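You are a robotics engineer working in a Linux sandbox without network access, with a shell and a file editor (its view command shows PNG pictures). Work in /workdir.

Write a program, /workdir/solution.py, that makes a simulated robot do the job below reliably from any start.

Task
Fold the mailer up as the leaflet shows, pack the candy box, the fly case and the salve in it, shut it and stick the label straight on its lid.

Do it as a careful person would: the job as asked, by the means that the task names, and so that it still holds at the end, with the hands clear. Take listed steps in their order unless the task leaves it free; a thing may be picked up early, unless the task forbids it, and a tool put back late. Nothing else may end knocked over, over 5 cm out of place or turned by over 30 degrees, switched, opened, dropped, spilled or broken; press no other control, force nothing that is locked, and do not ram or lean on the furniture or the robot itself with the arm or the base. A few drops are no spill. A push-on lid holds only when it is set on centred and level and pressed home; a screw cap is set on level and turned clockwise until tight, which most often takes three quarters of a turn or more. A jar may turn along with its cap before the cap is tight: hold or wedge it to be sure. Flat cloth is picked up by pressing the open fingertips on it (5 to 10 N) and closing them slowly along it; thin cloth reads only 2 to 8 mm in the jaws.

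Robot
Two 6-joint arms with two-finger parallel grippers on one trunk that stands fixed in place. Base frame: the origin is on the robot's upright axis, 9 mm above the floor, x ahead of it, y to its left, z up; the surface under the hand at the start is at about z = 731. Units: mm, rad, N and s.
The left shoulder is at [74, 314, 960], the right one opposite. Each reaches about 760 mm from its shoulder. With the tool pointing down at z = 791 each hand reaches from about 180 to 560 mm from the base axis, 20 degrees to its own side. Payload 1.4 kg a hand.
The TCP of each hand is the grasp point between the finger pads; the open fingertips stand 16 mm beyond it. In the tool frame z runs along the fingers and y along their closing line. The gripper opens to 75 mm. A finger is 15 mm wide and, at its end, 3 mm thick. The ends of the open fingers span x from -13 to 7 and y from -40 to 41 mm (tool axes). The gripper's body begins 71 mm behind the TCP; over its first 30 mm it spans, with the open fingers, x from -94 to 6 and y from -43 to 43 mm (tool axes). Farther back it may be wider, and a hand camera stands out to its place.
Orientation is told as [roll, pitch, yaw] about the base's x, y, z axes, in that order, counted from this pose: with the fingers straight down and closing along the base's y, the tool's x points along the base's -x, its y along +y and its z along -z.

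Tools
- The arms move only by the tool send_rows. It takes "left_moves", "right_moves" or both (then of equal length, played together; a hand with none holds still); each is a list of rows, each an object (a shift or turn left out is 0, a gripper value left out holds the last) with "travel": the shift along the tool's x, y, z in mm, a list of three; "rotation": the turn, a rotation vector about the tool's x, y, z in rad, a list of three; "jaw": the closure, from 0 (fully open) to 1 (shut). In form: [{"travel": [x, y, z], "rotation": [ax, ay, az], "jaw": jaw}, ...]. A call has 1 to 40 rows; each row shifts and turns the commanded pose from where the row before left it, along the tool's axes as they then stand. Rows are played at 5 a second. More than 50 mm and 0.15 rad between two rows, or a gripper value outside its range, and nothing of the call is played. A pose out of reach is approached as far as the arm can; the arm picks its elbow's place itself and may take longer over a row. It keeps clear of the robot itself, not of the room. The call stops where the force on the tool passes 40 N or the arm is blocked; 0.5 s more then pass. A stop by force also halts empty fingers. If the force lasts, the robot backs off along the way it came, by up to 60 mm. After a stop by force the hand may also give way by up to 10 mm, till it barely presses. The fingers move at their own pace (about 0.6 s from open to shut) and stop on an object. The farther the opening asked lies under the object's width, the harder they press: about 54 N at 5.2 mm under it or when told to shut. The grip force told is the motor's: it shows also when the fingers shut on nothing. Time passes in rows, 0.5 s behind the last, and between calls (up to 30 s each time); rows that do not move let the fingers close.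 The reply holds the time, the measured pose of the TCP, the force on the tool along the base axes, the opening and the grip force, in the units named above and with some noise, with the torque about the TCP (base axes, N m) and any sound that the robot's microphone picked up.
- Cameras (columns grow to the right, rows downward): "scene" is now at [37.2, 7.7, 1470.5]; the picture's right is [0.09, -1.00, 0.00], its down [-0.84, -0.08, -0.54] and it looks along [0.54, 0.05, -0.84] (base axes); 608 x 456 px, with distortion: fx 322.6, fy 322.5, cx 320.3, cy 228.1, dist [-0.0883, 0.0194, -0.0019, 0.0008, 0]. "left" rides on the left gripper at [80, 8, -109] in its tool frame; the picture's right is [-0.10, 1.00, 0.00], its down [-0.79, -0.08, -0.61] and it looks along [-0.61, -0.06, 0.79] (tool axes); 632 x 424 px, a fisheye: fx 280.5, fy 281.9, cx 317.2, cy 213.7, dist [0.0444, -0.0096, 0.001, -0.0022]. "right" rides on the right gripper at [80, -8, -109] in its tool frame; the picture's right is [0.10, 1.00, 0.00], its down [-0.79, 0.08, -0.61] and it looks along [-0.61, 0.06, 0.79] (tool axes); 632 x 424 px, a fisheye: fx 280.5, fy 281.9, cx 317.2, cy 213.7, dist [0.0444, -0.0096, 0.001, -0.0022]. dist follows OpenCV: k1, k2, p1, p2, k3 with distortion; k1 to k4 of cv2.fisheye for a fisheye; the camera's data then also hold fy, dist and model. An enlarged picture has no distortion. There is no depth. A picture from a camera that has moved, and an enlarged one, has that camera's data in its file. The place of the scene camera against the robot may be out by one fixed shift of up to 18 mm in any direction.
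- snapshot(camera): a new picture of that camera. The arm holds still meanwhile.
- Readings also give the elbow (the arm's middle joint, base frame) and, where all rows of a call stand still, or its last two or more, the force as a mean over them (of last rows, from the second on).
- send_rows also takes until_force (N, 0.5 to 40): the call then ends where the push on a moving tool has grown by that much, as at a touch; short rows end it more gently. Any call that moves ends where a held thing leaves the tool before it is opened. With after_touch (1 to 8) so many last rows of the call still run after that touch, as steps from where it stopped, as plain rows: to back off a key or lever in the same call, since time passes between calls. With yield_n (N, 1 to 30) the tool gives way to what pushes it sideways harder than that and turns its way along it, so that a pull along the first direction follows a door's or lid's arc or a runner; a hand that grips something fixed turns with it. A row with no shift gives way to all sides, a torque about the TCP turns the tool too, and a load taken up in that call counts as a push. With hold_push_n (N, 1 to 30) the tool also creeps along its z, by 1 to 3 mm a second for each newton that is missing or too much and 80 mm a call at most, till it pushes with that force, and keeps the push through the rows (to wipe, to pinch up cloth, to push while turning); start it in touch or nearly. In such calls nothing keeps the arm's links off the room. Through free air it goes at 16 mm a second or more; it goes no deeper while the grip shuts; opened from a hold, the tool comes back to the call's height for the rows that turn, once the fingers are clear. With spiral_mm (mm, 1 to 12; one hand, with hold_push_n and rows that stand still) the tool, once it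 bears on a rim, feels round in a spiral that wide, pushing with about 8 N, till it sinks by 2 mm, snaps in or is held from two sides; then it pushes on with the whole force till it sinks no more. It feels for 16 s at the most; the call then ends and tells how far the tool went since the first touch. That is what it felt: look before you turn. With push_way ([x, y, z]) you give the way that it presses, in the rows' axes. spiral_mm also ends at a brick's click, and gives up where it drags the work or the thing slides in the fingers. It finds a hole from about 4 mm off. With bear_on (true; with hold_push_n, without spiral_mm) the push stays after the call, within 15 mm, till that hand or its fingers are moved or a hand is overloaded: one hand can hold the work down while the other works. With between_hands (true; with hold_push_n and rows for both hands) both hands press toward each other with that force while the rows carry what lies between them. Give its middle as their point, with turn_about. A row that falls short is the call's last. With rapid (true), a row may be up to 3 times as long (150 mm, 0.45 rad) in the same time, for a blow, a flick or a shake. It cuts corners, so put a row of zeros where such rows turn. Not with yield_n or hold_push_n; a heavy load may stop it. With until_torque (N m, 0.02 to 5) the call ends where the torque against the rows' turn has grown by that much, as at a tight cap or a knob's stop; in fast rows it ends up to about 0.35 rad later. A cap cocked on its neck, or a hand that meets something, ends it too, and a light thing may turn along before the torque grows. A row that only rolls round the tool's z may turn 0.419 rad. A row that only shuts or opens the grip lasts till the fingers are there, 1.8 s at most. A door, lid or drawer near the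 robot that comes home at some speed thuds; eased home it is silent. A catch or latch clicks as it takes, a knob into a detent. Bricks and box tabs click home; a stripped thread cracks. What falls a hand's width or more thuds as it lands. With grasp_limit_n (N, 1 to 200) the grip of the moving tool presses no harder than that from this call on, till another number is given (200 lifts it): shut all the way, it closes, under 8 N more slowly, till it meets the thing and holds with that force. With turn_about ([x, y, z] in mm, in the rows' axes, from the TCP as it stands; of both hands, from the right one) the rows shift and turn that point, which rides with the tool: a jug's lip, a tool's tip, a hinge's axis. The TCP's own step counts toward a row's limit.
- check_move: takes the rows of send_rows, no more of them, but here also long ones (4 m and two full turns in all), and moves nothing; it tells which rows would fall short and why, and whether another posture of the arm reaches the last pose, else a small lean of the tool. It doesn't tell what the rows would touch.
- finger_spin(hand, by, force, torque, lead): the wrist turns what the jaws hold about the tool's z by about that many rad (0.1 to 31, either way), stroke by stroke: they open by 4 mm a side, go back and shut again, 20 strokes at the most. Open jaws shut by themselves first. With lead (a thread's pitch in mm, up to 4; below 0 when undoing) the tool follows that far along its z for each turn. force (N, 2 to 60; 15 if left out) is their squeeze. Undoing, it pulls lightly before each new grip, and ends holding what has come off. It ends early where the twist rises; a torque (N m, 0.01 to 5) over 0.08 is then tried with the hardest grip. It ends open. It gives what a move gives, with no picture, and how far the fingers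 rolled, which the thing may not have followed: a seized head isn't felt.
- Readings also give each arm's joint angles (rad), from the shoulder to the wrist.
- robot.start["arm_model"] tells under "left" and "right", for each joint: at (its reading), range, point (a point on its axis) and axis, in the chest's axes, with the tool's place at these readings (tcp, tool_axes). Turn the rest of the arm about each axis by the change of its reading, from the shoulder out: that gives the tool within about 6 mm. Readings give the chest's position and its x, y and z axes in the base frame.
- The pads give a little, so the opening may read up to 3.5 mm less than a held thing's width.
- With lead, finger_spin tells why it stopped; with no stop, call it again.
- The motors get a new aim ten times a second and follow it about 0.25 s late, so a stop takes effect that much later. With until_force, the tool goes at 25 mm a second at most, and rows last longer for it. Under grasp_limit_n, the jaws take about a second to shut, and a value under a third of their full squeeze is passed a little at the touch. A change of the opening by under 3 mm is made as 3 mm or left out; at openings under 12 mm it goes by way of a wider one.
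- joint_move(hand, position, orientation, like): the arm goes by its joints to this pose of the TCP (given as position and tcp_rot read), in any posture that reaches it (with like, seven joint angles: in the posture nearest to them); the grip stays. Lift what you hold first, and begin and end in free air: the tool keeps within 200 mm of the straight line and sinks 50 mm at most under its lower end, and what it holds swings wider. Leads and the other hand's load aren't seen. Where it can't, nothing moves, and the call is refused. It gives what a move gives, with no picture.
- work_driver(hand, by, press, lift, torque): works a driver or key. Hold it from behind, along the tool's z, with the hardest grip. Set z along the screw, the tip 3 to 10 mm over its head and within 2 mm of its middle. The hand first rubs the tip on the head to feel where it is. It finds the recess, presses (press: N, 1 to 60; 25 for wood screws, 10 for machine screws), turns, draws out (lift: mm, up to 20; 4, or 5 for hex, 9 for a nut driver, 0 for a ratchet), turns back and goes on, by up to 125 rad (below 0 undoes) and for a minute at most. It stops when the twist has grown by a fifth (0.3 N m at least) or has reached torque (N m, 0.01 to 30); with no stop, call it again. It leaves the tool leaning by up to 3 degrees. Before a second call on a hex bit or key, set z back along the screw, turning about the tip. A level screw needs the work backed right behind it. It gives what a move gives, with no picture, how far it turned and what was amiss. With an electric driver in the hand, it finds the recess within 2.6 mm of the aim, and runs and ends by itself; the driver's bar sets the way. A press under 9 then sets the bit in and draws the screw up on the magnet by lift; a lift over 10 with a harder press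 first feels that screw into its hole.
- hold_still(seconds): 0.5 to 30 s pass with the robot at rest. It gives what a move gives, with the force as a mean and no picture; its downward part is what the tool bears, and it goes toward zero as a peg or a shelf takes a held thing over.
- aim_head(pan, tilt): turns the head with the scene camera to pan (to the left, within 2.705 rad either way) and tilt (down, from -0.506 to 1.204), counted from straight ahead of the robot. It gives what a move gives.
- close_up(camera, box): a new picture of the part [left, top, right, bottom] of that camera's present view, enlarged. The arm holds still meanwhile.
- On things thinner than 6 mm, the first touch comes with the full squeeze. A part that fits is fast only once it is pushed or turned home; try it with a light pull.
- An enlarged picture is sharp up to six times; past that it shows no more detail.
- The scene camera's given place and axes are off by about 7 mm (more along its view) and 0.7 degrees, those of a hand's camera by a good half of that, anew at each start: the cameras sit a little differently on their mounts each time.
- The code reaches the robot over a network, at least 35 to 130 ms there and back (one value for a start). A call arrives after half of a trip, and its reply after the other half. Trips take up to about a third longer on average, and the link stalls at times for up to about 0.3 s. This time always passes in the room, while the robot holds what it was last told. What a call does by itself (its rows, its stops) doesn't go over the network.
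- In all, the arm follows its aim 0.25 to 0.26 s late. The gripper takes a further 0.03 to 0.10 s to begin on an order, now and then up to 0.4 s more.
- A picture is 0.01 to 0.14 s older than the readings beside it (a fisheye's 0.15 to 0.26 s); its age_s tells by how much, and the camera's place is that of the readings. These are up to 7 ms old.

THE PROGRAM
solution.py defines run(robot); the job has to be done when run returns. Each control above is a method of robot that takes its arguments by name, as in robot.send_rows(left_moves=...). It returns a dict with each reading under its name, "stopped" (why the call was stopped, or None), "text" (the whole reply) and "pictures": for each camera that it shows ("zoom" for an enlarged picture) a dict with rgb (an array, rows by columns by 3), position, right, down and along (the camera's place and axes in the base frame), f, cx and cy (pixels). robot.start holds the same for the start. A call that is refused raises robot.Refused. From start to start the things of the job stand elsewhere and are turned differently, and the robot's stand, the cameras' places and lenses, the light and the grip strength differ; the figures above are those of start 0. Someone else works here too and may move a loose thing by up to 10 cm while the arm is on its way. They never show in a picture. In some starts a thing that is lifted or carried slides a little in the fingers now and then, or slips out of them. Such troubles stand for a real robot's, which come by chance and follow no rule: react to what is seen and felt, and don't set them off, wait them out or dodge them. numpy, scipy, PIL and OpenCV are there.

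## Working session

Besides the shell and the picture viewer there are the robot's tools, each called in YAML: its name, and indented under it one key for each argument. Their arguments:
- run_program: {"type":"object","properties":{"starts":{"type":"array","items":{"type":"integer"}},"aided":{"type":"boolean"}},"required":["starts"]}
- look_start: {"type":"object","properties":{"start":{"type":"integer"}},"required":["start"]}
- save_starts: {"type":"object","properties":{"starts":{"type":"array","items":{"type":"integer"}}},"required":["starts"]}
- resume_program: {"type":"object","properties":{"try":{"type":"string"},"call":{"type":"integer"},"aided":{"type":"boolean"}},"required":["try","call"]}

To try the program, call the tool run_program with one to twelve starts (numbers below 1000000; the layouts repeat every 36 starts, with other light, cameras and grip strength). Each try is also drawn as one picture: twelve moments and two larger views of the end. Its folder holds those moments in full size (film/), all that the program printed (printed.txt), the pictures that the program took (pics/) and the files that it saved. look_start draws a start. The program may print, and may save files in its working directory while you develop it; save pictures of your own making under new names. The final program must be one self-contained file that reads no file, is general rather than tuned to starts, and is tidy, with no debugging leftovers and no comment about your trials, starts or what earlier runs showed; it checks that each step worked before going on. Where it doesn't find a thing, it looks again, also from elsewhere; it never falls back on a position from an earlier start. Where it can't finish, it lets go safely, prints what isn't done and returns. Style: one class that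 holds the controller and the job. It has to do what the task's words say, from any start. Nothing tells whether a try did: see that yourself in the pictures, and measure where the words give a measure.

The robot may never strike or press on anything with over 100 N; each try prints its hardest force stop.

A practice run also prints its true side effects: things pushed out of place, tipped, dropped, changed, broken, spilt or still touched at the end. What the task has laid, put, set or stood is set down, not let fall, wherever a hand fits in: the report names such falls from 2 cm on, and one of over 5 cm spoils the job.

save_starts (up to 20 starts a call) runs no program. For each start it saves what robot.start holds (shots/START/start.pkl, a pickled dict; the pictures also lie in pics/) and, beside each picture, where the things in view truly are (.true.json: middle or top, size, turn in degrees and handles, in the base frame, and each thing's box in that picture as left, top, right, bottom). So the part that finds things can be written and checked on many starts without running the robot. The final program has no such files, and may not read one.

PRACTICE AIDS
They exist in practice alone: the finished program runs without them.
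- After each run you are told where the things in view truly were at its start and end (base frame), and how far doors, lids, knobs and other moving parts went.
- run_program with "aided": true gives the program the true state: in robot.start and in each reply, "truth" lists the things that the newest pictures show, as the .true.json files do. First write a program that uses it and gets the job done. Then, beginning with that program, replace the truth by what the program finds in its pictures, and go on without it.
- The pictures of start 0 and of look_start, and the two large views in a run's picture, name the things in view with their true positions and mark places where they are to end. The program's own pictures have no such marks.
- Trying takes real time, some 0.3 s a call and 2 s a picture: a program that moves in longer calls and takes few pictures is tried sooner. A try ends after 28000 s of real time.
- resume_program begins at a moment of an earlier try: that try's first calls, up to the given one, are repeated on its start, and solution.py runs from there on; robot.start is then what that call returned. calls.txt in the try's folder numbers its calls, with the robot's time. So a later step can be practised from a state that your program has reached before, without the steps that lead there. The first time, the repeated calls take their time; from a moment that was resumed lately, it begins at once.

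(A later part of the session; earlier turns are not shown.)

```bash
cd /workdir && ls && cat lg.sh && wc -l base.py card.py vis.py track.py things.py c1.py c2.py c3.py c4.py dev.py && cat c1.py
```

```text
a.png
all.py
an1.py
an2.py
an3.py
an4.py
an5.py
b.png
base.py
c1.py
c2.py
c3.py
c4.py
cal_all.pkl
card.py
ctl.py
data29.pkl
dev.py
dry.py
e.py
e1.py
geo.py
job.py
last.sh
lay.pkl
lg.sh
m0.png
m1.png
m2.png
mk.py
mkdata.py
mont.py
o1.txt
o2.txt
off.py
old
pics
rect.py
runs
shots
solution.py
start0
sub.py
summ.py
t.py
t2.py
things.py
top.py
tr.py
track.py
tt.py
vis.py
#!/bin/bash
# lg.sh run start [from call] [to call]: compact log
grep -v -e '^ *$' -e 'stops so far' runs/$1_start$2/printed.txt | sed -e 's/ | err \(-\?[0-2]\),\(-\?[0-2]\),-\?[01]\.[0-9]//' -e 's/ [0-9]*s / /' -e 's/hand out of reach, approached as far as the arm can: row [0-9]* //' -e 's/  ! \([0-9]*\) heard: /!\1 /' | awk -v a=${3:-0} -v b=${4:-99999} '/^\[/{n=substr($1,2)+0} n>=a&&n<=b' | cut -c1-170
  190 base.py
   39 card.py
   97 vis.py
  141 track.py
   75 things.py
  294 c1.py
  164 c2.py
  270 c3.py
  348 c4.py
   80 dev.py
 1698 total
FRICTION_LAG = np.array([4.5, 13, 9, 10, 8, 8]) / 1000
STIFFNESS = np.array([80, 80, 80, 10, 10, 10.0])
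ELBOW_UP = np.array([0, 0.8, 1.4, 0.9, 1.5, 0])
ERROR_SPREAD = np.array([[20, 20, 20, .02, .02, .03], [.01, .02, .02, .04, .04, .08], [0, .001, .002, .006, .006, 0],
                         [0, 0, 0, .004, .004, .002], [4, 4, 4, .01, .01, .01]])
SIDE = {"left": 1, "right": -1}
OTHER = {"left": "right", "right": "left"}
PARK = {h: frame([240, SIDE[h] * 400, 1000], DOWN) for h in HANDS}
UP = np.array([0, 0, 1.0])
END = (0, 0, TIP)
FLAT_END = (0, -3, TIP)
CORNER = (7, 0, TIP)
FAR_TIP = (7, 22, TIP)
FINGERTIPS = [[6.5, -39.3, TIP], [6.5, 39.3, TIP]]
# Views of the flat blank for a hand's camera: tilt and place.
VIEWS = [((0, 0, 0), (-50, 30, 170)), ((-35, 20, 10), (-60, 100, 130)), ((-10, 42, 0), (-60, 150, 125)),
         ((15, 35, 25), (-130, 80, 125)), ((20, 0, 30), (-160, 0, 125)), ((45, 10, 5), (-60, -20, 125)),
         ((60, -8, -8), (-10, 130, 125)), ((90, 28, 0), (-30, 170, 125)), ((90, 10, 30), (-110, 60, 125)),
         ((130, 25, 15), (-20, 90, 140))]
MIDDLE = (38.6, 0, 0)
# Small panels, on which a fingertip has the best hold of the flat blank.
SPOTS = np.array([(x, s * y, 0) for x, y in ((-78, 112), (0, 128), (78, 112), (165, 105)) for s in (1, -1)])
SLIDE_TILT = (50, 25, 12)
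CLAMP_TILT = (0, 0, 50)
DAB_TILT = (90, 45, 5)
LABEL_PLACE = (0, -20, 60)
GRIP = frame([-4, 0, 3], turn([0, 1, 0], -10) @ DOWN) @ frame([-7, 0, -TIP])
# The roll of a side: the outer and the inner wall's angles, how far up the finger bears, the opening, the lean.
ROLL = [(60, 35, 38, 54, 15), (80, 45, 38, 54, 15), (92, 55, 40, 54, 15), (92, 80, 43, 54, 15), (92, 100, 45, 54, 15),
        (92, 120, 46, 48, 10), (91, 135, 46, 40, 5), (90, 150, 46, 30, 0)]
# What each part of the work asks of the mailer's place: the room that card and hands take up round it (as balls),
# the least x and y for the arms' reach, and the best heading.
FOR_BLANK = (np.vstack([np.c_[RIM[::6], np.zeros(len(RIM[::6]))],
                        [(67, 269, 82, 20), (57, 301, 146, 20), (144, 215, 235, 13), (125, 268, 255, 13), (85, 160, 55, 20),
                         (-125, -190, 80, 25), (49, -155, 53, 20), (181, -181, 59, 13), (249, -211, 89, 13), (97, -216, 114, 13),
                         (-46, 270, 106, 20), (-216, 166, 74, 20)]]), (440, -20), 0)
FOR_RIGHT = (np.vstack([string((-115, -255, 82), (59, -269, 82), 22, 3), string((-90, -190, 10), (60, -190, 10), 25, 3),
                        [(0, -110, 0, 25), (55, 95, 0, 0), (65, 130, 120, 0), (16, 150, 111, 20), (101, -64, 103, 13),
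                         (136, -123, 237, 36), (72, -269, 85, 20), (-195, 100, 100, 20)]]), (435, 40), 8)
FOR_LEFT = (np.array([(102, 217, 194, 13), (65, 303, 149, 20), (63, 275, 128, 20), (80, 130, 110, 10), (-60, -115, 95, 15),
                      (55, 95, 0, 0), (55, -95, 0, 0), (-55, -95, 0, 0), (55, -130, 90, 0), (-195, -100, 100, 20)]), (425, -20), 4)
# The things to pack: the width across the grip, and where each is to lie in the mailer.
GOODS = {"candy box": (48, (12, -26, 1.5)), "salve": (49, (12, 43, 1.5)), "fly case": (36, (10, 0, 18.5))}


def lean(yaw=0.0, left=0.0, ahead=0.0):
    """Tool axes: fingers down, turned by yaw, then swung to point to the left and ahead (degrees)."""
    return turn([1, 0, 0], left) @ turn([0, 1, 0], -ahead) @ turn(UP, yaw) @ DOWN


def heading(T):
    return float(np.degrees(np.arctan2(T[1, 0], T[0, 0])))


def steps(a, b, step=15):
    return np.linspace(a, b, 2 + int(abs(b - a) / step))[1:]


def polar(hinge, angle, r, off=0.0):
    """(outward, up) of a point r along a flap at this angle, off behind its inner face."""
    c, s = np.cos(np.radians(angle)), np.sin(np.radians(angle))
    return hinge + r * c + off * s, 1.5 + r * s - off * c


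def rolled(outer, angle, r, off=0.0):
    """A point r along a side's inner wall that stands at this angle on the raised outer wall, off behind it."""
    return np.array([0, *np.add(polar(93.3, outer, 62), polar(0, angle, r, off))]) - (0, 0, 3)


def drawn_back(pose, distance):
    """The tool's frame, moved off half upward and half along the fingers."""
    return frame(distance * unit(UP - pose[:3, 2])) @ pose


class Packer:
    """Leads the two soft arms and does the job with them. A step that cannot be done raises RuntimeError."""

    def __init__(self, robot):
        self.robot = robot
        self.state = robot.start
        self.arm = {h: arm_model(robot.start, h) for h in HANDS}
        self.sent = {h: self.reading(h) for h in HANDS}
        self.lag = dict.fromkeys(HANDS, FRICTION_LAG)
        self.stay()
        self.adrift = True
        self.clicks = 0
        self.level = self.box = self.work = np.eye(4)
        self.scene = self.table = self.leaflet = self.feeder = None
        self.folds = dict.fromkeys(NAMES[1:], 0.0)
        self.locked = set()
        self.packing, self.packed = False, []

    # The arms

    def reading(self, hand):
        R = Rot.from_euler("xyz", self.state[hand + "_tcp_rot"]).as_matrix()
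        return frame(self.state[hand + "_position"], R @ DOWN)

    def motors(self, hand):
        return inverse(self.arm[hand], self.reading(hand), np.array(self.state[hand + "_joint angles"])[JOINTS])[0]

    def tool(self, hand):
        push = -np.array(self.state[hand + "_wrist_force"]) * self.push[hand].any()
        return true_tool(self.arm[hand], self.motors(hand), push)

    def opening(self, hand):
        return self.state[hand + "_gripper_width"]

    def solve(self, hand, goal, q, push=None):
        """Motor angles that bring the real tool to goal, and the miss in mm."""
        arm = self.arm[hand]
        for _ in range(4):
            before = q
            q, miss = inverse(arm, goal @ inv(true_tool(arm, q, push)) @ forward(arm, q)[0], q)
            if np.abs(q - before).max() < 0.02:
                break
        return q, miss

    def move(self, paths, speed=150, jaw=None, push=None, rest=0, **options):
        """Lead the hands along their lists of frames, together. push: the forces (N, work frame) to end each leg with."""
        paths = {h: p if isinstance(p, list) else [p] for h, p in paths.items()}
        jaw, push = jaw or {}, push or {}
        legs = max([len(p) for p in paths.values()] + [1])
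        for h in [*jaw, *push]:
            paths.setdefault(h, [self.goal[h]] * legs)
        forces = {h: np.broadcast_to(push.get(h, (0, 0, 0)), (legs, 3)) @ self.work[:3, :3].T for h in paths}
        plan = {h: [] for h in paths}
        for leg in range(legs):
            gaps = [inv(self.goal[h]) @ path[leg] for h, path in paths.items()]
            count = 1 + int(max(max(np.linalg.norm(D[:3, 3]) / (speed / 5),
                                    np.linalg.norm(rotvec(D)) / min(0.13, speed / 400)) for D in gaps))
            for h, path in paths.items():
                first, force = self.goal[h], self.push[h]
                for t in np.arange(1, count + 1) / count:
                    self.goal[h] = between(first, path[leg], t)
                    self.push[h] = force + t * (forces[h][leg] - force)
                    q = self.solve(h, self.goal[h], self.q[h], self.push[h])[0]
                    self.way[h] = np.clip(self.way[h] + (q - self.q[h]) / 0.003, -1, 1)
                    self.trim[h] *= np.exp(-np.abs(q - self.q[h]) / 0.05)
                    self.q[h] = q
                    plan[h].append(self.aim(h))
        self.play(plan, jaw, rest, **options)

    def aim(self, hand):
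        """The pose to command so that the motors come to self.q, against friction and the wanted push."""
        arm, q = self.arm[hand], self.q[hand]
        give = forward(arm, q)[1][:3].T @ self.push[hand] / 1000 / STIFFNESS
        return forward(arm, np.clip(q + self.lag[hand] * self.way[hand] + self.trim[hand] + give, *arm["range"].T))[0]

    def play(self, plan, jaw, rest=0, **options):
        """Send the rows that lead through the planned poses; go on after a slip or a row that falls a little short."""
        count = len(next(iter(plan.values()))) + rest
        poses = [{h: plan[h][min(k, len(plan[h]) - 1)] if h in plan else self.sent[h] for h in HANDS} for k in range(count)]
        hands, breaks = list(plan), 0
        while poses:
            rows, trail = {h: [] for h in hands}, []
            for index, aims in enumerate(poses):
                gaps = [inv(self.sent[h]) @ aims[h] for h in hands]
                parts = 1 + int(max(max(np.linalg.norm(D[:3, 3]) / 49, np.linalg.norm(rotvec(D)) / 0.148) for D in gaps))
                for left in range(parts, 0, -1):
                    before, self.sent = self.sent, {h: between(self.sent[h], aims[h], 1 / left) for h in HANDS}
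                    trail.append((index, self.sent))
                    for h in hands:
                        D = inv(before[h]) @ self.sent[h]
                        rows[h].append({"travel": D[:3, 3].tolist(), "rotation": rotvec(D).tolist()})
            for h, opening in jaw.items():
                rows[h][0]["jaw"] = float(np.clip(1 - opening / 75, 0, 1))
            try:
                self.state = self.robot.send_rows(**{h + "_moves": r[:40] for h, r in rows.items()}, **options)
            except self.robot.Refused as refusal:
                self.state = {**self.state, "stopped": str(refusal), "text": ""}
            self.clicks += "heard: click" in self.state["text"]
            stop = self.state["stopped"] or ""
            why = stop or "".join(re.findall(r".*out of reach.*", self.state["text"]))
            played = min(int(re.search(r"row (\d+)|$", why).group(1) or 40), len(trail))
            index, self.sent = trail[played - 1]
            if stop:
                self.sent = {h: self.reading(h) for h in HANDS}
            if why:
                self.adrift, hands, breaks = True, HANDS, breaks + 1
                short = int(re.search(r"short by (\d+)|$", why).group(1) or 99)
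                if breaks > 40 or short > 30 and "left the tool" not in stop:
                    self.stay()
                    raise RuntimeError("a move was cut short: " + why)
            poses = poses[index + (not stop):]

    def stay(self):
        """Drop what was planned, and go on from where the arms are."""
        self.q = {h: self.motors(h) for h in HANDS}
        self.goal = {h: true_tool(self.arm[h], self.q[h]) for h in HANDS}
        self.way, self.trim, self.push = ({h: np.zeros(n) for h in HANDS} for n in (6, 6, 3))

    def settle(self, hand):
        """Take out what friction has left between the goal and the tool, in free air."""
        for _ in range(4):
            if np.linalg.norm(self.tool(hand)[:3, 3] - self.goal[hand][:3, 3]) < 1.2:
                return
            gap = self.q[hand] - self.motors(hand)
            back = (gap * self.way[hand] < 0) & (np.abs(gap) > 0.0015)
            self.trim[hand] = np.where(back, 0, self.trim[hand] + 0.8 * gap)
            self.way[hand] = np.where(back, 0.8 * np.sign(gap), self.way[hand])
            self.play({hand: [self.aim(hand)]}, {})

    def anchor(self):
        """A stop leaves the commanded poses unknown; in free air, a move by the joints fixes them again."""
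        for h in HANDS if self.adrift else ():
            pose = self.aim(h)
            angles = Rot.from_matrix(pose[:3, :3] @ DOWN).as_euler("xyz")
            self.state = self.robot.joint_move(hand=h, position=pose[:3, 3].tolist(), orientation=angles.tolist(),
                                               like=self.state[h + "_joint angles"])
            self.sent[h] = pose
        self.adrift = False

    def wait(self, seconds):
        self.state = self.robot.hold_still(seconds=seconds)
        self.clicks += "heard: click" in self.state["text"]

    def let_go(self):
        self.move({}, jaw={h: min(self.opening(h) + 15, 75) for h in HANDS}, grasp_limit_n=200)

    def withdraw(self, *hands):
        """Take the hands up from the work and out of the head's view."""
        away = [h for h in hands or HANDS if not np.allclose(self.goal[h], PARK[h], atol=0.01)]
        rise = {h: max(self.box[2, 3] + 120 - self.goal[h][2, 3], 20) for h in away}
        if away:
            self.move({h: [frame(10 * UP) @ self.goal[h], drawn_back(self.goal[h], rise[h]), PARK[h]] for h in away}, 220)

    def pose(self, hand, point, tilt=(0, 0, 0), tip=END):
        """The tool's frame with its point tip at a point of the work frame; tilt is yaw, inward and ahead.

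        All three are written for the left hand and mirrored for the right."""
        s = SIDE[hand]
        return (self.work @ frame(np.multiply(point, [1, s, 1]), lean(-s * tilt[0], -s * tilt[1], tilt[2]))
                @ frame(np.multiply(tip, [-1, -s, -1])))

    def tip(self, hand, tip=END):
        mirror = [1, SIDE[hand], 1]
        return put(inv(self.work) @ self.tool(hand), np.multiply(tip, mirror)) * mirror

    def go(self, hand, points, tilt=(0, 0, 0), tip=END, speed=120, push=(0, 0, 0), jaw=None, rest=0, **options):
        points = np.atleast_2d(points)
        poses = [self.pose(hand, p, t, tip) for p, t in zip(points, np.broadcast_to(tilt, points.shape))]
        self.move({hand: poses}, speed, None if jaw is None else {hand: jaw},
                  {hand: np.multiply(push, [1, SIDE[hand], 1])}, rest, **options)

    def come(self, hand, points, tilt=(0, 0, 0), tip=END, jaw=0):
        """Come in fast to the first point, and more slowly through the others."""
        self.go(hand, points[0], tilt, tip, 220, jaw=jaw)
        self.go(hand, points[1:], tilt, tip)

    def press(self, hand, x, y, tilt, force=20):
        """Pin the card to the table with the fingertips."""
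        above = (x, y, 0) + 110 * unit(UP - lean(0, -tilt[1], tilt[2])[:, 2])
        self.come(hand, [above, (x, y, 30), (x, y, 7)], tilt)
        self.go(hand, [(x, y, 1.5)] * 3, tilt, speed=20, push=[(0, 0, -4), (0, 0, -force / 2), (0, 0, -force)])

    def hold(self, hand, force=17):
        self.press(hand, -8, 33, (0, 17, 22), force)

    def sweep(self, hand, place, angles, tilt, force=0.0, speed=70, rest=0):
        """Lead the fingertips through place(angle) at tilt(angle), pushing along their way."""
        ahead = np.sign(angles[-1] - angles[0])
        pushes = [force * unit(place(a + ahead) - place(a)) for a in angles]
        self.go(hand, [place(a) for a in angles], [tilt(a) for a in angles], END, speed, pushes, rest=rest)

    def give(self, hand, way):
        """How many mm a newton pushes the tool back along this way of the work frame."""
        lever = forward(self.arm[hand], self.q[hand])[1][:3].T @ self.work[:3, :3] @ np.multiply(way, [1, SIDE[hand], 1])
        return float(np.sum(lever**2 / STIFFNESS)) / 1000

    def rub(self, tracks, tilt):
        """Set the fingertips on something that lies on the table, and draw it along their tracks of points."""
        def poses(k, *heights):
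            return {h: [self.pose(h, track[k] + z * UP, tilt) for z in heights] for h, track in tracks.items()}
        forces, last = dict.fromkeys(tracks, 3.0), len(next(iter(tracks.values()))) - 1
        self.move(poses(0, 110, 7), 200, dict.fromkeys(tracks, 0))
        self.move(poses(0, 0), 20, push=dict.fromkeys(tracks, -3 * UP))
        for k in [*range(1, last + 1), last]:
            ways = {h: unit(track[k] - track[k - 1] + 1e-6) for h, track in tracks.items()}
            self.move(poses(k, 0), 60, push={h: forces[h] * ways[h] * [1, SIDE[h], 1] - 3 * UP for h in tracks})
            for h, track in tracks.items():
                forces[h] = np.clip(forces[h] + (track[k] - self.tip(h)) @ ways[h] / self.give(h, ways[h]), 0, 7)
        self.move(poses(last, 4, 60), 150)

    def bend(self, hand, place, angles, tilt, force=3.0, most=9.0, way=None):
        """Lead the fingertips through place(angle) step by step, pushing as hard as it takes to keep up."""
        least = 0.7 * force
        for angle in [*angles, *[angles[-1]] * 3]:
            along = unit(way(angle) if way else place(angle + 1) - place(angle))
            self.go(hand, place(angle), tilt(angle), END, 70, force * along)
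            lag = (place(angle) - self.tip(hand)) @ along
            if angle == angles[-1] and (lag < 3 or force == most):
                return
            force = np.clip(force + 0.8 * lag / self.give(hand, along), least, most)
```

```bash
cd /workdir && cat c2.py
```

```text
    # Seeing

    def look(self, point, radius):
        """An enlarged picture of the head's camera round a point; pic["T"] maps the world into it."""
        P = put(self.scene["T"], point)
        u, v = project(self.scene, P)
        half = max(radius * self.scene["f"] / P[2], 38)
        height, width = self.scene["rgb"].shape[:2]
        box = np.clip([u - half * 4 / 3, v - half, u + half * 4 / 3, v + half], 0, [width, height] * 2)
        pic = dict(self.robot.close_up(camera="scene", box=[int(b) for b in box])["pictures"]["zoom"])
        pic["T"] = inv(self.level @ camera_frame(pic))
        return pic

    def overview(self):
        self.scene = dict(self.robot.snapshot(camera="scene")["pictures"]["scene"])
        self.scene["T"] = inv(self.level @ camera_frame(self.scene))
        return self.scene

    def find_blank(self):
        """Find the flat blank. As it lies level, it also tells how the head's camera really sits."""
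        self.move({h: [frame([240, self.goal[h][1, 3], 1000], DOWN), PARK[h]] for h in HANDS}, 220)
        self.anchor()
        for pan, tilt in ((0.08, 1.05), (0.3, 0.9), (-0.2, 0.9)):
            self.state = self.robot.aim_head(pan=pan, tilt=tilt)
            T = self.overview()["T"]
            rough = inv(T) @ match_outline(self.scene, T @ frame([420, 0, 741]), range(0, 360, 5), 300)
            pic = self.look(put(rough, [50, 0, 0]), 240)
            T, good, _ = fit_outline(pic, pic["T"] @ rough)
            if good > 100:
                box = inv(pic["T"]) @ T
                self.box = frame(box[:3, 3], turn(UP, heading(box)))
                self.level = self.box @ inv(box)
                self.scene["T"] = self.scene["T"] @ inv(self.level)
                return
        raise RuntimeError("the flat mailer is not to be seen")

    def find_room(self):
        self.table = find_table(self.overview(), put(self.box, MIDDLE))
        self.leaflet = find_leaflet(self.scene, self.table)

    def survey(self, expected):
        """Measure where the mailer is and how its panels stand; expected holds the folds that should have changed."""
        spreads = {name: max(abs(angle - self.folds[name]) + 30, 45) for name, angle in expected.items()}
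        flat = {name: 0.0 for name, angle in self.folds.items() if abs(angle) < 8}
        spreads = np.array([0] + [spreads.get(name, 0.5 if name in self.locked else 2 if name in flat else 20) for name in NAMES[1:]])
        guess = np.array([0, *{**self.folds, **flat, **expected}.values(), 0, 0])
        # While the back wall is low, the lid's weight may tip the base up.
        tips = {0} | {a for a in (self.folds["back"], expected.get("back", 0)) if 8 < a < 33}
        for shift, swing in ((40, 12), (150, 50)):
            pic = self.look(put(self.box, (25, 0, 50)), shift + (90 if "right top" in self.locked else 145))
            fits = [fit_shape(pic, pic["T"] @ self.box @ across(51.5, -tip), guess, spreads, shift, swing) for tip in tips]
            shape, found, seen = max(fits, key=lambda fit: fit[1].sum())
            if found.sum() > 0.7 * seen.sum():
                self.box = self.work = self.box @ frame([*shape[-2:], 0], turn(UP, shape[0]))
                self.folds = dict(zip(NAMES[1:], shape[1:-2]))
                return
        raise RuntimeError("the mailer is not to be seen as it should be")

    def calibrate(self, hand):
        """Find the arm's errors from views of the flat blank through the hand's own camera."""
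        arm, views, pics, lags = self.arm[hand], [], [], []
        self.work = frame(put(self.box, MIDDLE))
        for tilt, place in VIEWS:
            goal = self.pose(hand, place, tilt, (0, 0, 0))
            back = unit((arm["point"][0] - goal[:3, 3]) * [1, 1, 0])
            goals = (frame(nearer * back) @ goal for nearer in (0, 40, -40, 80, -80, 120, -120, 160, -160))
            goal = next((g for g in goals if self.room(hand, g) > 15), None)
            if goal is None:
                continue
            with suppress(RuntimeError):
                self.move({hand: goal}, 220, rest=1)
            self.anchor()
            lags.append(self.lag[hand] + (self.q[hand] - self.motors(hand)) * self.way[hand])
            pic = dict(self.robot.snapshot(camera=hand)["pictures"][hand])
            pic["mount"] = inv(self.reading(hand)) @ camera_frame(pic)
            pics.append(pic)
            T, good, found = fit_outline(pic, match_outline(pic, inv(camera_frame(pic)) @ self.box, range(-9, 10, 3), 60))
            if good > 70 and good > 0.85 * found:
                views.append((self.motors(hand), self.box @ inv(T)))
        self.lag[hand] = np.median(lags, 0)
        self.note('lag', self.lag[hand] * 1000, np.std(lags, 0) * 1000)
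        self.withdraw()
        mount = between(pics[0]["mount"], pics[-1]["mount"], 0.5)
        tips = find_fingertips(pics, put(inv(mount), FINGERTIPS))

        def miss(x):
            e = x.reshape(5, 6) * ERROR_SPREAD
            K = mount @ small(e[4])
            out = [x * 0.6, (project(pics[0], put(inv(K), FINGERTIPS)) - tips).ravel() * 1.5]
            for q, C in views:
                E = K @ inv(C) @ true_tool(arm, q, error=e)
                out += [E[:3, 3], rotvec(E) * 200]
            return np.concatenate(out)
        fit = least_squares(miss, np.zeros(30), loss="soft_l1", f_scale=1.5, max_nfev=25)
        arm["error"] = fit.x.reshape(5, 6) * ERROR_SPREAD
        arm["mount"] = mount @ small(arm["error"][4])
        self.goal[hand] = true_tool(arm, self.q[hand])
        before = self.box
        self.survey({})
        moved = np.linalg.norm(put(inv(before) @ self.box, RIM) - RIM, axis=1).max()
        self.note(hand, 'cal', len(views), fit.fun[30:34], '%.2f' % fit.fun[34:].std(), '%.1f' % moved)
        return len(views) >= 5 and fit.fun[34:].std() < 2 and moved < 4

    def recentre(self):
        """Shift the world, which the head's camera has set, to where the two arms have it."""
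        point = self.box[:3, 3]
        shift = frame(point - np.mean([put(small(arm["error"][0]), point) for arm in self.arm.values()], 0))
        self.note('recentre', shift[:3, 3], self.truth.get('mailer', {}).get('centre', point) - point)
        self.level, self.box = shift @ self.level, shift @ self.box
        self.W = shift @ self.__dict__.get('W', shift)
        for h in HANDS:
            self.arm[h]["error"][0, :3] += shift[:3, 3]
            self.goal[h] = shift @ self.goal[h]

    def hand_view(self, hand):
        pic = dict(self.robot.snapshot(camera=hand)["pictures"][hand])
        pic["T"] = inv(self.tool(hand) @ self.arm[hand]["mount"])
        return pic

    def patch_near(self, pic, name, point, half, lift=0.0, slack=14):
        return find_patch(pic, name, frame([*point[:2], self.box[2, 3] + PATCHES[name][1] + lift]), (half, half), slack)

    def find(self, name):
        """Where a thing lies on the table: as the head sees it, or else as a hand does from above its side of the table."""
        hand = "right" if name == "label" else "left"
        middle = put(inv(self.table), self.leaflet[:3, 3])[1] + (-430 if name == "label" else 70)
        area = self.table @ frame([200, middle, PATCHES[name][1]]), (260, 260 if name == "label" else 400)
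        rough = find_patch(self.overview(), name, *area, 20)
        found = None if rough is None else self.patch_near(self.look(rough[:3, 3], 80), name, rough[:3, 3], 80)
        for x, y in ((230, 400), (330, 500), (380, 280), (330, 100)):
            if found is not None:
                break
            self.move({hand: frame([x, SIDE[hand] * y, 1000], DOWN)}, 220, {hand: 75}, rest=1)
            found = find_patch(self.hand_view(hand), name, *area)
        if found is None:
            raise RuntimeError(f"the {name} is not to be seen")
        return found

    def obstacles(self):
        """The blocks that the arms keep clear of: each one's frame, half sizes and height."""
        blocks = [(frame([0, 0, 875]), (160, 450), 0)] + [(frame(arm["point"][0] * [1, 1, 0]), (50, 50), 1060) for arm in self.arm.values()]
        if self.leaflet is not None:
            blocks += [(self.leaflet @ frame([65, 210, 0]), (65 - top / 5, 210), top + 60) for top in (0, 60, 120, 190)]
        if self.feeder is not None:
            blocks += [(self.feeder @ frame([34, 0, 0]), (72, 60), 3)]
        if self.packing:
            blocks += [(self.box, (55, 95), 60), (self.box @ frame([54, 0, 0]), (4, 130), 160), (self.box @ frame([54, 0, 0]), (4, 80), 212)]
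        return blocks

    def clearance(self, balls, robot=True):
        gaps = []
        for T, halves, top in self.obstacles()[0 if robot else 3:]:
            P = put(inv(T), balls[..., :3])
            P[..., :2] = np.abs(P[..., :2])
            beyond = P - (*halves, top)
            gaps.append(np.linalg.norm(np.maximum(beyond, 0), axis=-1) + np.minimum(beyond.max(-1), 0) - balls[..., 3])
        return np.min(gaps, (0, -1))

    def room(self, hand, pose):
        """By how many mm the arm, fingertips aside, clears the obstacles at this pose; below zero where it does not reach."""
        q, miss = self.solve(hand, pose, ELBOW_UP)
        balls = arm_balls(self.arm[hand], q)
        return -50 - miss if miss > 1 else self.clearance(balls[np.linalg.norm(balls[:, :3] - pose[:3, 3], axis=1) > 35])
```

```bash
cd /workdir && cat c3.py
```

```text
    # Folding the body

    def achieve(self, panel, least, expected, step, *arguments, tries=3):
        """Repeat a step, with a fresh look after each go, until a panel stands at this angle at least."""
        while self.angle(panel) < least:
            if not tries:
                raise RuntimeError(f"the mailer's {panel} stays at {self.angle(panel):.0f} degrees")
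            tries -= 1
            self.attempt(expected, step, *arguments)

    def attempt(self, expected, step, *arguments):
        """Do a step, clear the hands and see what has come of it; expected holds the folds that it is to change."""
        self.work = self.box
        try:
            step(*arguments)
        except RuntimeError:
            self.let_go()
        self.withdraw()
        self.anchor()
        self.survey(expected)

    def angle(self, panel):
        """A panel's fold; for an inner wall, the sum of the two folds above the outer wall."""
        return self.folds[panel] + (self.folds[panel.replace("inner", "top")] if "inner" in panel else 0)

    def on_inner(self, hand, r, off=0.0):
        outer = self.folds[hand + " outer"]
        return rolled(outer, outer + self.angle(hand + " inner"), r, off)

    def raise_inner(self, hand):
        """Lift a side's flat inner wall by rubbing up along its edge, then fold it over so that it stays upright."""
        hinge, length = 151.3, 62.2
        if self.folds["back"] > 50:
            self.hold(OTHER[hand])
        else:
            self.press(OTHER[hand], 0, 0, (60, 40, 5))
        self.go(hand, (-25, 220, 120), speed=220, jaw=0)
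        if self.angle(hand + " inner") < 20:
            edge, angles = hinge + length, [10, 22, 36, 50]
            self.go(hand, [(-25, edge + 5, 25), (-25, edge + 4.5, 6)], tip=FLAT_END, speed=80)
            self.go(hand, (-25, edge + 3.5, -0.5), tip=FLAT_END, speed=20, push=(0, 0, -1))
            self.go(hand, (-25, edge, -0.5), tip=FLAT_END, speed=6, push=(0, -7, 0))
            self.go(hand, [(-25, *polar(hinge, a, length, 2)) for a in angles], tip=FLAT_END, speed=50, rest=8,
                    push=[(0, *np.subtract(polar(0, a, -6.5, -min(2.5, a / 6)), (0, 1.5))) for a in angles])
            self.go(hand, [(-25, *polar(hinge, 50, length + d, 2)) for d in (0, 20)], tip=FLAT_END, speed=60)
        angles = steps(70, 130)
        path = [(hinge + length + 8, 25), (hinge + length + 5, 5)]
        path += [(y, max(z - 16, 5)) for y, z in (polar(hinge, a, length, 3) for a in (20, 35, 50, 65))]
        path += [polar(hinge, a, length - 13, 3) for a in angles]
        push = [(0, 0, 0)] * 3 + [(0, -1.25, 0)] * 3 + [2.5 * turn([1, 0, 0], a)[:, 2] for a in angles]
        self.go(hand, [(-10, y, z) for y, z in path], (0, 0, 24), FLAT_END, 70, push, rest=17)
        self.go(hand, (-25, 190, 100), (0, 0, 24))

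    def crease_wall(self, end):
        """Pin the front (-1) or back (1) wall and tip the base up by the raised inner wall, to start that crease."""
        grip = self.on_inner("left", 34) + (-17, -2, 0)
        pin, leans, most = ((80, 40, 5), (-8, -15, -22, -29), 55) if end < 0 else ((90, 40, 10), (50, 43, 36, 29), 48)

        def place(a):
            return put(across(51.5 * end, -a), grip)

        def tilt(a):
            return 0, 0, first - end * a

        def ease(ahead):
            poses = self.pose("left", grip, (0, 0, ahead)), self.pose("left", place(most) + (25 * end, 0, 0), (0, 0, ahead - end * most))
            return min(20, *(self.room("left", pose) for pose in poses))
        first = max(leans, key=ease)
        self.note('first', first, round(ease(first)))
        self.press("right", 72 * end, 0, pin)
        self.come("left", [grip + (-10, 20, 90), grip], tilt(0), jaw=55)
        self.go("left", grip, tilt(0), jaw=0, rest=3)
        self.sweep("left", place, steps(0, most, 8), tilt, 4, 60, 15)
        self.go("left", place(0.45 * most), tilt(0.45 * most), speed=60)
        self.go("right", [(72 * end, 0, 4), (55 * end, 10, 70)], pin, speed=60)
        self.go("left", [grip + 10 * UP, grip], [tilt(8), tilt(0)], speed=60)
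        self.go("left", grip, tilt(0), jaw=50, rest=1)

    def bend_front(self):
        """Fold the front wall far over, so that it springs back to upright."""
        def wall(a):
            (x1, z1), (x2, z2), t = polar(51.5, a, 57.5, 8), polar(51.5, a, 44, 5), np.clip((a - 55) / 25, 0, 1)
            return (1 - t) * np.array([-x1, 62, max(z1 - 12, 9)]) + t * np.array([-x2, 62, z2])

        def way(a):
            return turn([0, 1, 0], max(a, 55))[:, 2]
        tilt = (90, 25, 15)
        self.press("left", 28, 0, (25, 25, 8))
        self.come("right", [(-115, 90, 100), (-120, 62, 30), (-118, 62, 9)], tilt)
        self.bend("right", wall, steps(20, 80), lambda a: tilt, way=way)
        self.bend("right", wall, steps(80, 152), lambda a: tilt, 5, 12, way)
        self.wait(8)
        self.go("right", [wall(a) for a in steps(150, 60)] + [(-95, 62, 100)], tilt)

    @staticmethod
    def behind_lid(a, x=228, y=55):
        return put(across(51.5, a), (x, y, -np.interp(a, [20, 120], [22, 6])))

    @staticmethod
    def lid_tilt(a):
        return 0, 45, np.interp(a, [20, 60, 140], [32, 28, 0])

    def reach_behind_lid(self, hand):
        a = max(self.folds["back"] - 10, 15)
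        place = self.behind_lid(a)
        self.come(hand, [(min(place[0], 60), 170, place[2] + 70), place + (0, 45, 40), place + (0, 45, 0), place], self.lid_tilt(a))
        return a

    def leave_lid(self, hand, a, down_to):
        self.sweep(hand, self.behind_lid, steps(a, down_to), self.lid_tilt, speed=110)
        self.go(hand, self.behind_lid(down_to) + (0, 110, 30), self.lid_tilt(down_to))

    def lift_back(self):
        """Fold the back wall up, with the lid for a lever."""
        self.press("left", 0, 20, (5, 8, 26))
        self.bend("right", self.behind_lid, steps(self.reach_behind_lid("right"), 81), self.lid_tilt, 1.5, 4)
        self.wait(3)
        self.leave_lid("right", 81, 36)

    def bend_back(self):
        """Fold the back wall far over; the last of it by a push on the wall itself, which spares the lid's crease."""
        grip, tilt, xs = self.on_inner("left", 34) + (-15, 0, 0), (0, 30, 5), np.array([190, 160, 130, 112, 100])
        self.come("left", [grip + (-25, 25, 90), grip], (0, 15, 20), jaw=50)
        self.go("left", grip, (0, 15, 20), jaw=0, rest=3)
        self.bend("right", self.behind_lid, steps(self.reach_behind_lid("right"), 136), self.lid_tilt, 1.5, 3)
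        self.go("right", [self.behind_lid(134, x, 50) for x in xs], tilt, speed=50, push=np.outer(-320 / (xs - 51.5), UP))
        self.bend("right", lambda a: self.behind_lid(a, 100, 50), [141, 149], lambda a: tilt, 7, 12, lambda a: (-0.3, 0, -1))
        self.wait(8)
        self.go("right", [self.behind_lid(134, x, 50) for x in (100, 130, 170, 228)], tilt, speed=80)
        self.leave_lid("right", 134, 78)
        self.go("left", grip, (0, 15, 20), jaw=50, rest=1)

    def fold_ear(self, hand, end):
        """Sweep the front (-1) or back (1) ear in, and far enough beyond for it to stay."""
        def arc(e):
            c, s = np.cos(np.radians(e)), np.sin(np.radians(e))
            return np.array([end * (53 - 37 * s + 5 * c), 90 + 37 * c + 10 * s, np.interp(e, [20, 70], [11, 20])])

        def tilt(e):
            if end > 0:
                return 120, np.interp(e, [0, 90], [35, 25]), np.interp(e, [0, 90], [27, 22])
            return 90, 32, np.interp(e, [50, 110], [20, 3])
        wall = "back" if end > 0 else "front"
        out = max(-0.8 * self.folds[f"{hand} {wall} ear"], 0) + max(0.5 * (84 - self.folds[wall]), 0)
        way_in = [(20, 170, 120), (72 + out, 160, 75), (82 + out, 128, 11)] if end > 0 else [(-95 - out, 160, 110), (-75 - out, 128, 11)]
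        self.hold(OTHER[hand])
        self.come(hand, way_in, np.add(tilt(0), (0, 0, 0.6 * out * (end > 0))))
        self.bend(hand, arc, [0, 20, 40, 60], tilt, 1, 5)
        self.bend(hand, arc, steps(60, 152, 24), tilt, 1.5, 4)
        self.wait(4)
        self.go(hand, [(6, 75, 24), (-2, 110, 30), (0, 125, 75)] if end > 0 else [(-6, 75, 24), (0, 75, 80), (0, 135, 95)], tilt(150))

    def nudge_walls(self, hand):
        """Push the front and back walls upright again, as folding the ears leans them outward."""
        self.hold(OTHER[hand], 14)
        self.reach_behind_lid(hand)
        self.go(hand, [self.behind_lid(a, 236, 58) for a in (82, 95)], (0, 45, 24), speed=60, push=(-0.7, 0, 0), rest=3)
        self.leave_lid(hand, 95, 78)
        tilt = (90, 35, 20)
        self.go(hand, (-40, 160, 170), tilt)
        self.go(hand, [(-80, 80, 100), (-76, 72, 42)], tilt)
        self.go(hand, (-53, 72, 42), tilt, speed=40, push=(2, 0, 0), rest=3)
        self.go(hand, [(-72, 72, 42), (-80, 100, 130)], tilt)

    def pull_side(self, hand):
        """Pull the outer wall upright by the inner one and hold it there, so that it stays half up."""
        grip, outer = self.on_inner(hand, 38), self.folds[hand + " outer"]
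        self.hold(OTHER[hand], 12)
        self.come(hand, [grip + (-30, 25, 90), grip], (0, 15, 20), jaw=50)
        self.go(hand, grip, (0, 15, 20), jaw=0, rest=3)
        self.bend(hand, lambda a: rolled(a, min(75 + a / 3, 90), 38), steps(outer, 94, 20), lambda a: (0, max(15 - a / 3, 0), 22), 3, 5)
        self.wait(4)
        self.go(hand, rolled(55, 80, 38), (0, 10, 22))
        self.go(hand, rolled(55, 80, 38), (0, 10, 22), jaw=30)
        self.go(hand, rolled(55, 80, 80), (0, 15, 25))

    def roll_side(self, hand):
        """With the open jaws astride the side, roll its inner wall over the ears and squeeze the two walls together."""
        start = self.on_inner(hand, 40, 14)
        self.hold(OTHER[hand], 12)
        self.come(hand, [start + (0, 20, 55), start], (0, 15, 28), (0, -27, TIP), 54)
        for outer, inner, r, jaw, inward in ROLL:
            self.go(hand, rolled(outer, outer + inner, r, 4), (0, inward, 28), (0, -jaw / 2, TIP), 50, jaw=jaw)
        self.go(hand, (0, 89.5, 18), (0, 0, 28), speed=30, jaw=0, rest=12)
        self.go(hand, [(0, 85, 20), (0, 80, 45), (0, 90, 80), (0, 150, 110)], (0, 5, 28), speed=60, jaw=75)

    def crease_top(self, hand):
        """Push the arched side upright by its ridge and press the ridge flat, which starts its second crease."""
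        def ridge(outer, r=63):
            return np.array([0, *polar(93.3, outer + 4, r)]) - 1.5 * UP
        outer = self.folds[hand + " outer"]
        self.hold(OTHER[hand], 12)
        self.come(hand, [ridge(outer - 5, 140), ridge(outer, 75)], (90, 35, 20))
        self.settle(hand)
        self.go(hand, ridge(outer), (90, 35, 20), speed=30, push=(0, -1, -1.5))
        self.go(hand, [ridge(a) for a in np.linspace(outer, 90, 4)[1:]], [(90, inward, 20) for inward in (32, 26, 20)],
                speed=30, push=[(0, -2.5, -2), (0, -2.5, -3), (0, -3, -4)])
        self.go(hand, (0, 89, 60), (90, 15, 20), speed=30, push=(0, -2, -10))
        self.withdraw(OTHER[hand])
        self.go(hand, (0, 89, 60), (90, -5, 20), speed=30, push=(0, -2, -13), rest=35)
        self.go(hand, [(0, 89, 61), (0, 105, 75), (0, 150, 110)], (90, 5, 20), speed=50)

    def seat_tab(self, hand):
        """Roll the side shut again and stroke it down between the fingers, till its tab finds the slot."""
        tilt = (0, 0, 28)
        self.hold(OTHER[hand], 8)
        self.come(hand, [(-10, 105, 120), (0, 90, 66), (0, 92, 62), (0, 103, 57), (0, 102, 44)], (0, -3, 28), jaw=75)
        self.go(hand, [(0, 85, 47), (0, 70, 52), (0, 56, 53)], (0, 10, 28), speed=50, push=(0, -2, 0))
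        for z, jaw, inward in ((49, 46, 10), (35, 46, 5), (25, 36, 0), (22, 22, 0)):
            self.go(hand, (0, 92, z), (0, inward, 28), (0, jaw / 2, TIP), 40, jaw=jaw)
        self.go(hand, (0, 90, 32), tilt, speed=30, jaw=14, rest=2)
        for _ in range(3):
            self.go(hand, (0, 90, 40), tilt, speed=30, jaw=14)
            self.go(hand, (0, 90, 40), tilt, jaw=10, rest=3)
            self.go(hand, (0, 90, 14), tilt, speed=20, push=(0, 0, -3), rest=3)
            self.go(hand, (0, 90, 14), tilt, jaw=16, rest=3)
            self.go(hand, (0, 90, 40), tilt, speed=30)
            self.go(hand, (0, 90, 40), tilt, jaw=0, rest=5, grasp_limit_n=3)
            for force in (4, 8, 12, 16):
                if not self.clicks and self.tip(hand)[2] > 12:
                    self.go(hand, (0, 90, self.tip(hand)[2] - 4), tilt, speed=30, push=(0, 0, -force), rest=2)
            self.go(hand, (0, 90, self.tip(hand)[2]), tilt, speed=30, push=(0, 0, -1), rest=1)
            self.go(hand, (0, 90, self.tip(hand)[2]), tilt, jaw=15, rest=2, grasp_limit_n=200)
            if self.clicks:
                break
        self.go(hand, (0, 88, 30), tilt, jaw=50, rest=3)
        self.go(hand, [(0, 88, 80), (0, 120, 110)], tilt)

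    def press_top(self, hand):
        """Press a rolled side home from above."""
        self.come(hand, [(0, 120, 120), (0, 89, 72)], (90, 0, 20))
        self.settle(hand)
        for force in (2, 6, 12):
            self.go(hand, (0, 89, 60), (90, 0, 20), speed=30, push=(0, 0, -force), rest=2)
        self.go(hand, [(0, 89, 65), (0, 89, 90)], (90, 0, 20))

    def fold_side(self, hand):
        outer, top, inner = (f"{hand} {wall}" for wall in ("outer", "top", "inner"))
        self.achieve(inner, 50, {inner: 68}, self.raise_inner, hand)
        for end, ear in ((1, hand + " back ear"), (-1, hand + " front ear")):
            self.achieve(ear, 75, {ear: 90}, self.fold_ear, hand, end)
        if not self.locked:
            self.attempt({}, self.nudge_walls, hand)
        self.achieve(outer, 35, {outer: 52, inner: 25}, self.pull_side, hand)
        self.clicks = 0
        self.achieve(inner, 80, {outer: 52, top: 32, inner: 74}, self.roll_side, hand)
        for _ in range(4):
            if self.folds[outer] < 80:
                self.attempt({outer: 52, top: 50, inner: 68}, self.crease_top, hand)
                self.clicks = 0
                self.attempt({outer: 90, top: 85, inner: 94}, self.seat_tab, hand)
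            if self.folds[outer] > 80:
                self.attempt({outer: 90, top: 87, inner: 92}, self.press_top, hand)
                if self.clicks and self.folds[outer] > 80:
                    shut = ["front", "back", outer, top, inner, hand + " back ear", hand + " front ear"]
                    self.folds.update(dict.fromkeys(shut, 89.5))
                    self.locked.update(shut)
                    return
        raise RuntimeError(f"the tab of the mailer's {hand} side does not click")

    def fold_walls(self):
        self.achieve("left inner", 50, {"left inner": 68}, self.raise_inner, "left")
        self.achieve("front", 15, {"front": 25}, self.crease_wall, -1)
        self.achieve("back", 13, {"back": 20}, self.crease_wall, 1)
        front, back = ({wall: 87, f"left {wall} ear": -10, f"right {wall} ear": -10} for wall in ("front", "back"))
        self.achieve("front", 60, front, self.bend_front)
        self.achieve("back", 30, {"back": 39}, self.lift_back)
        self.achieve("front", 82, front, self.bend_front)
        self.achieve("back", 83, back, self.bend_back)
```

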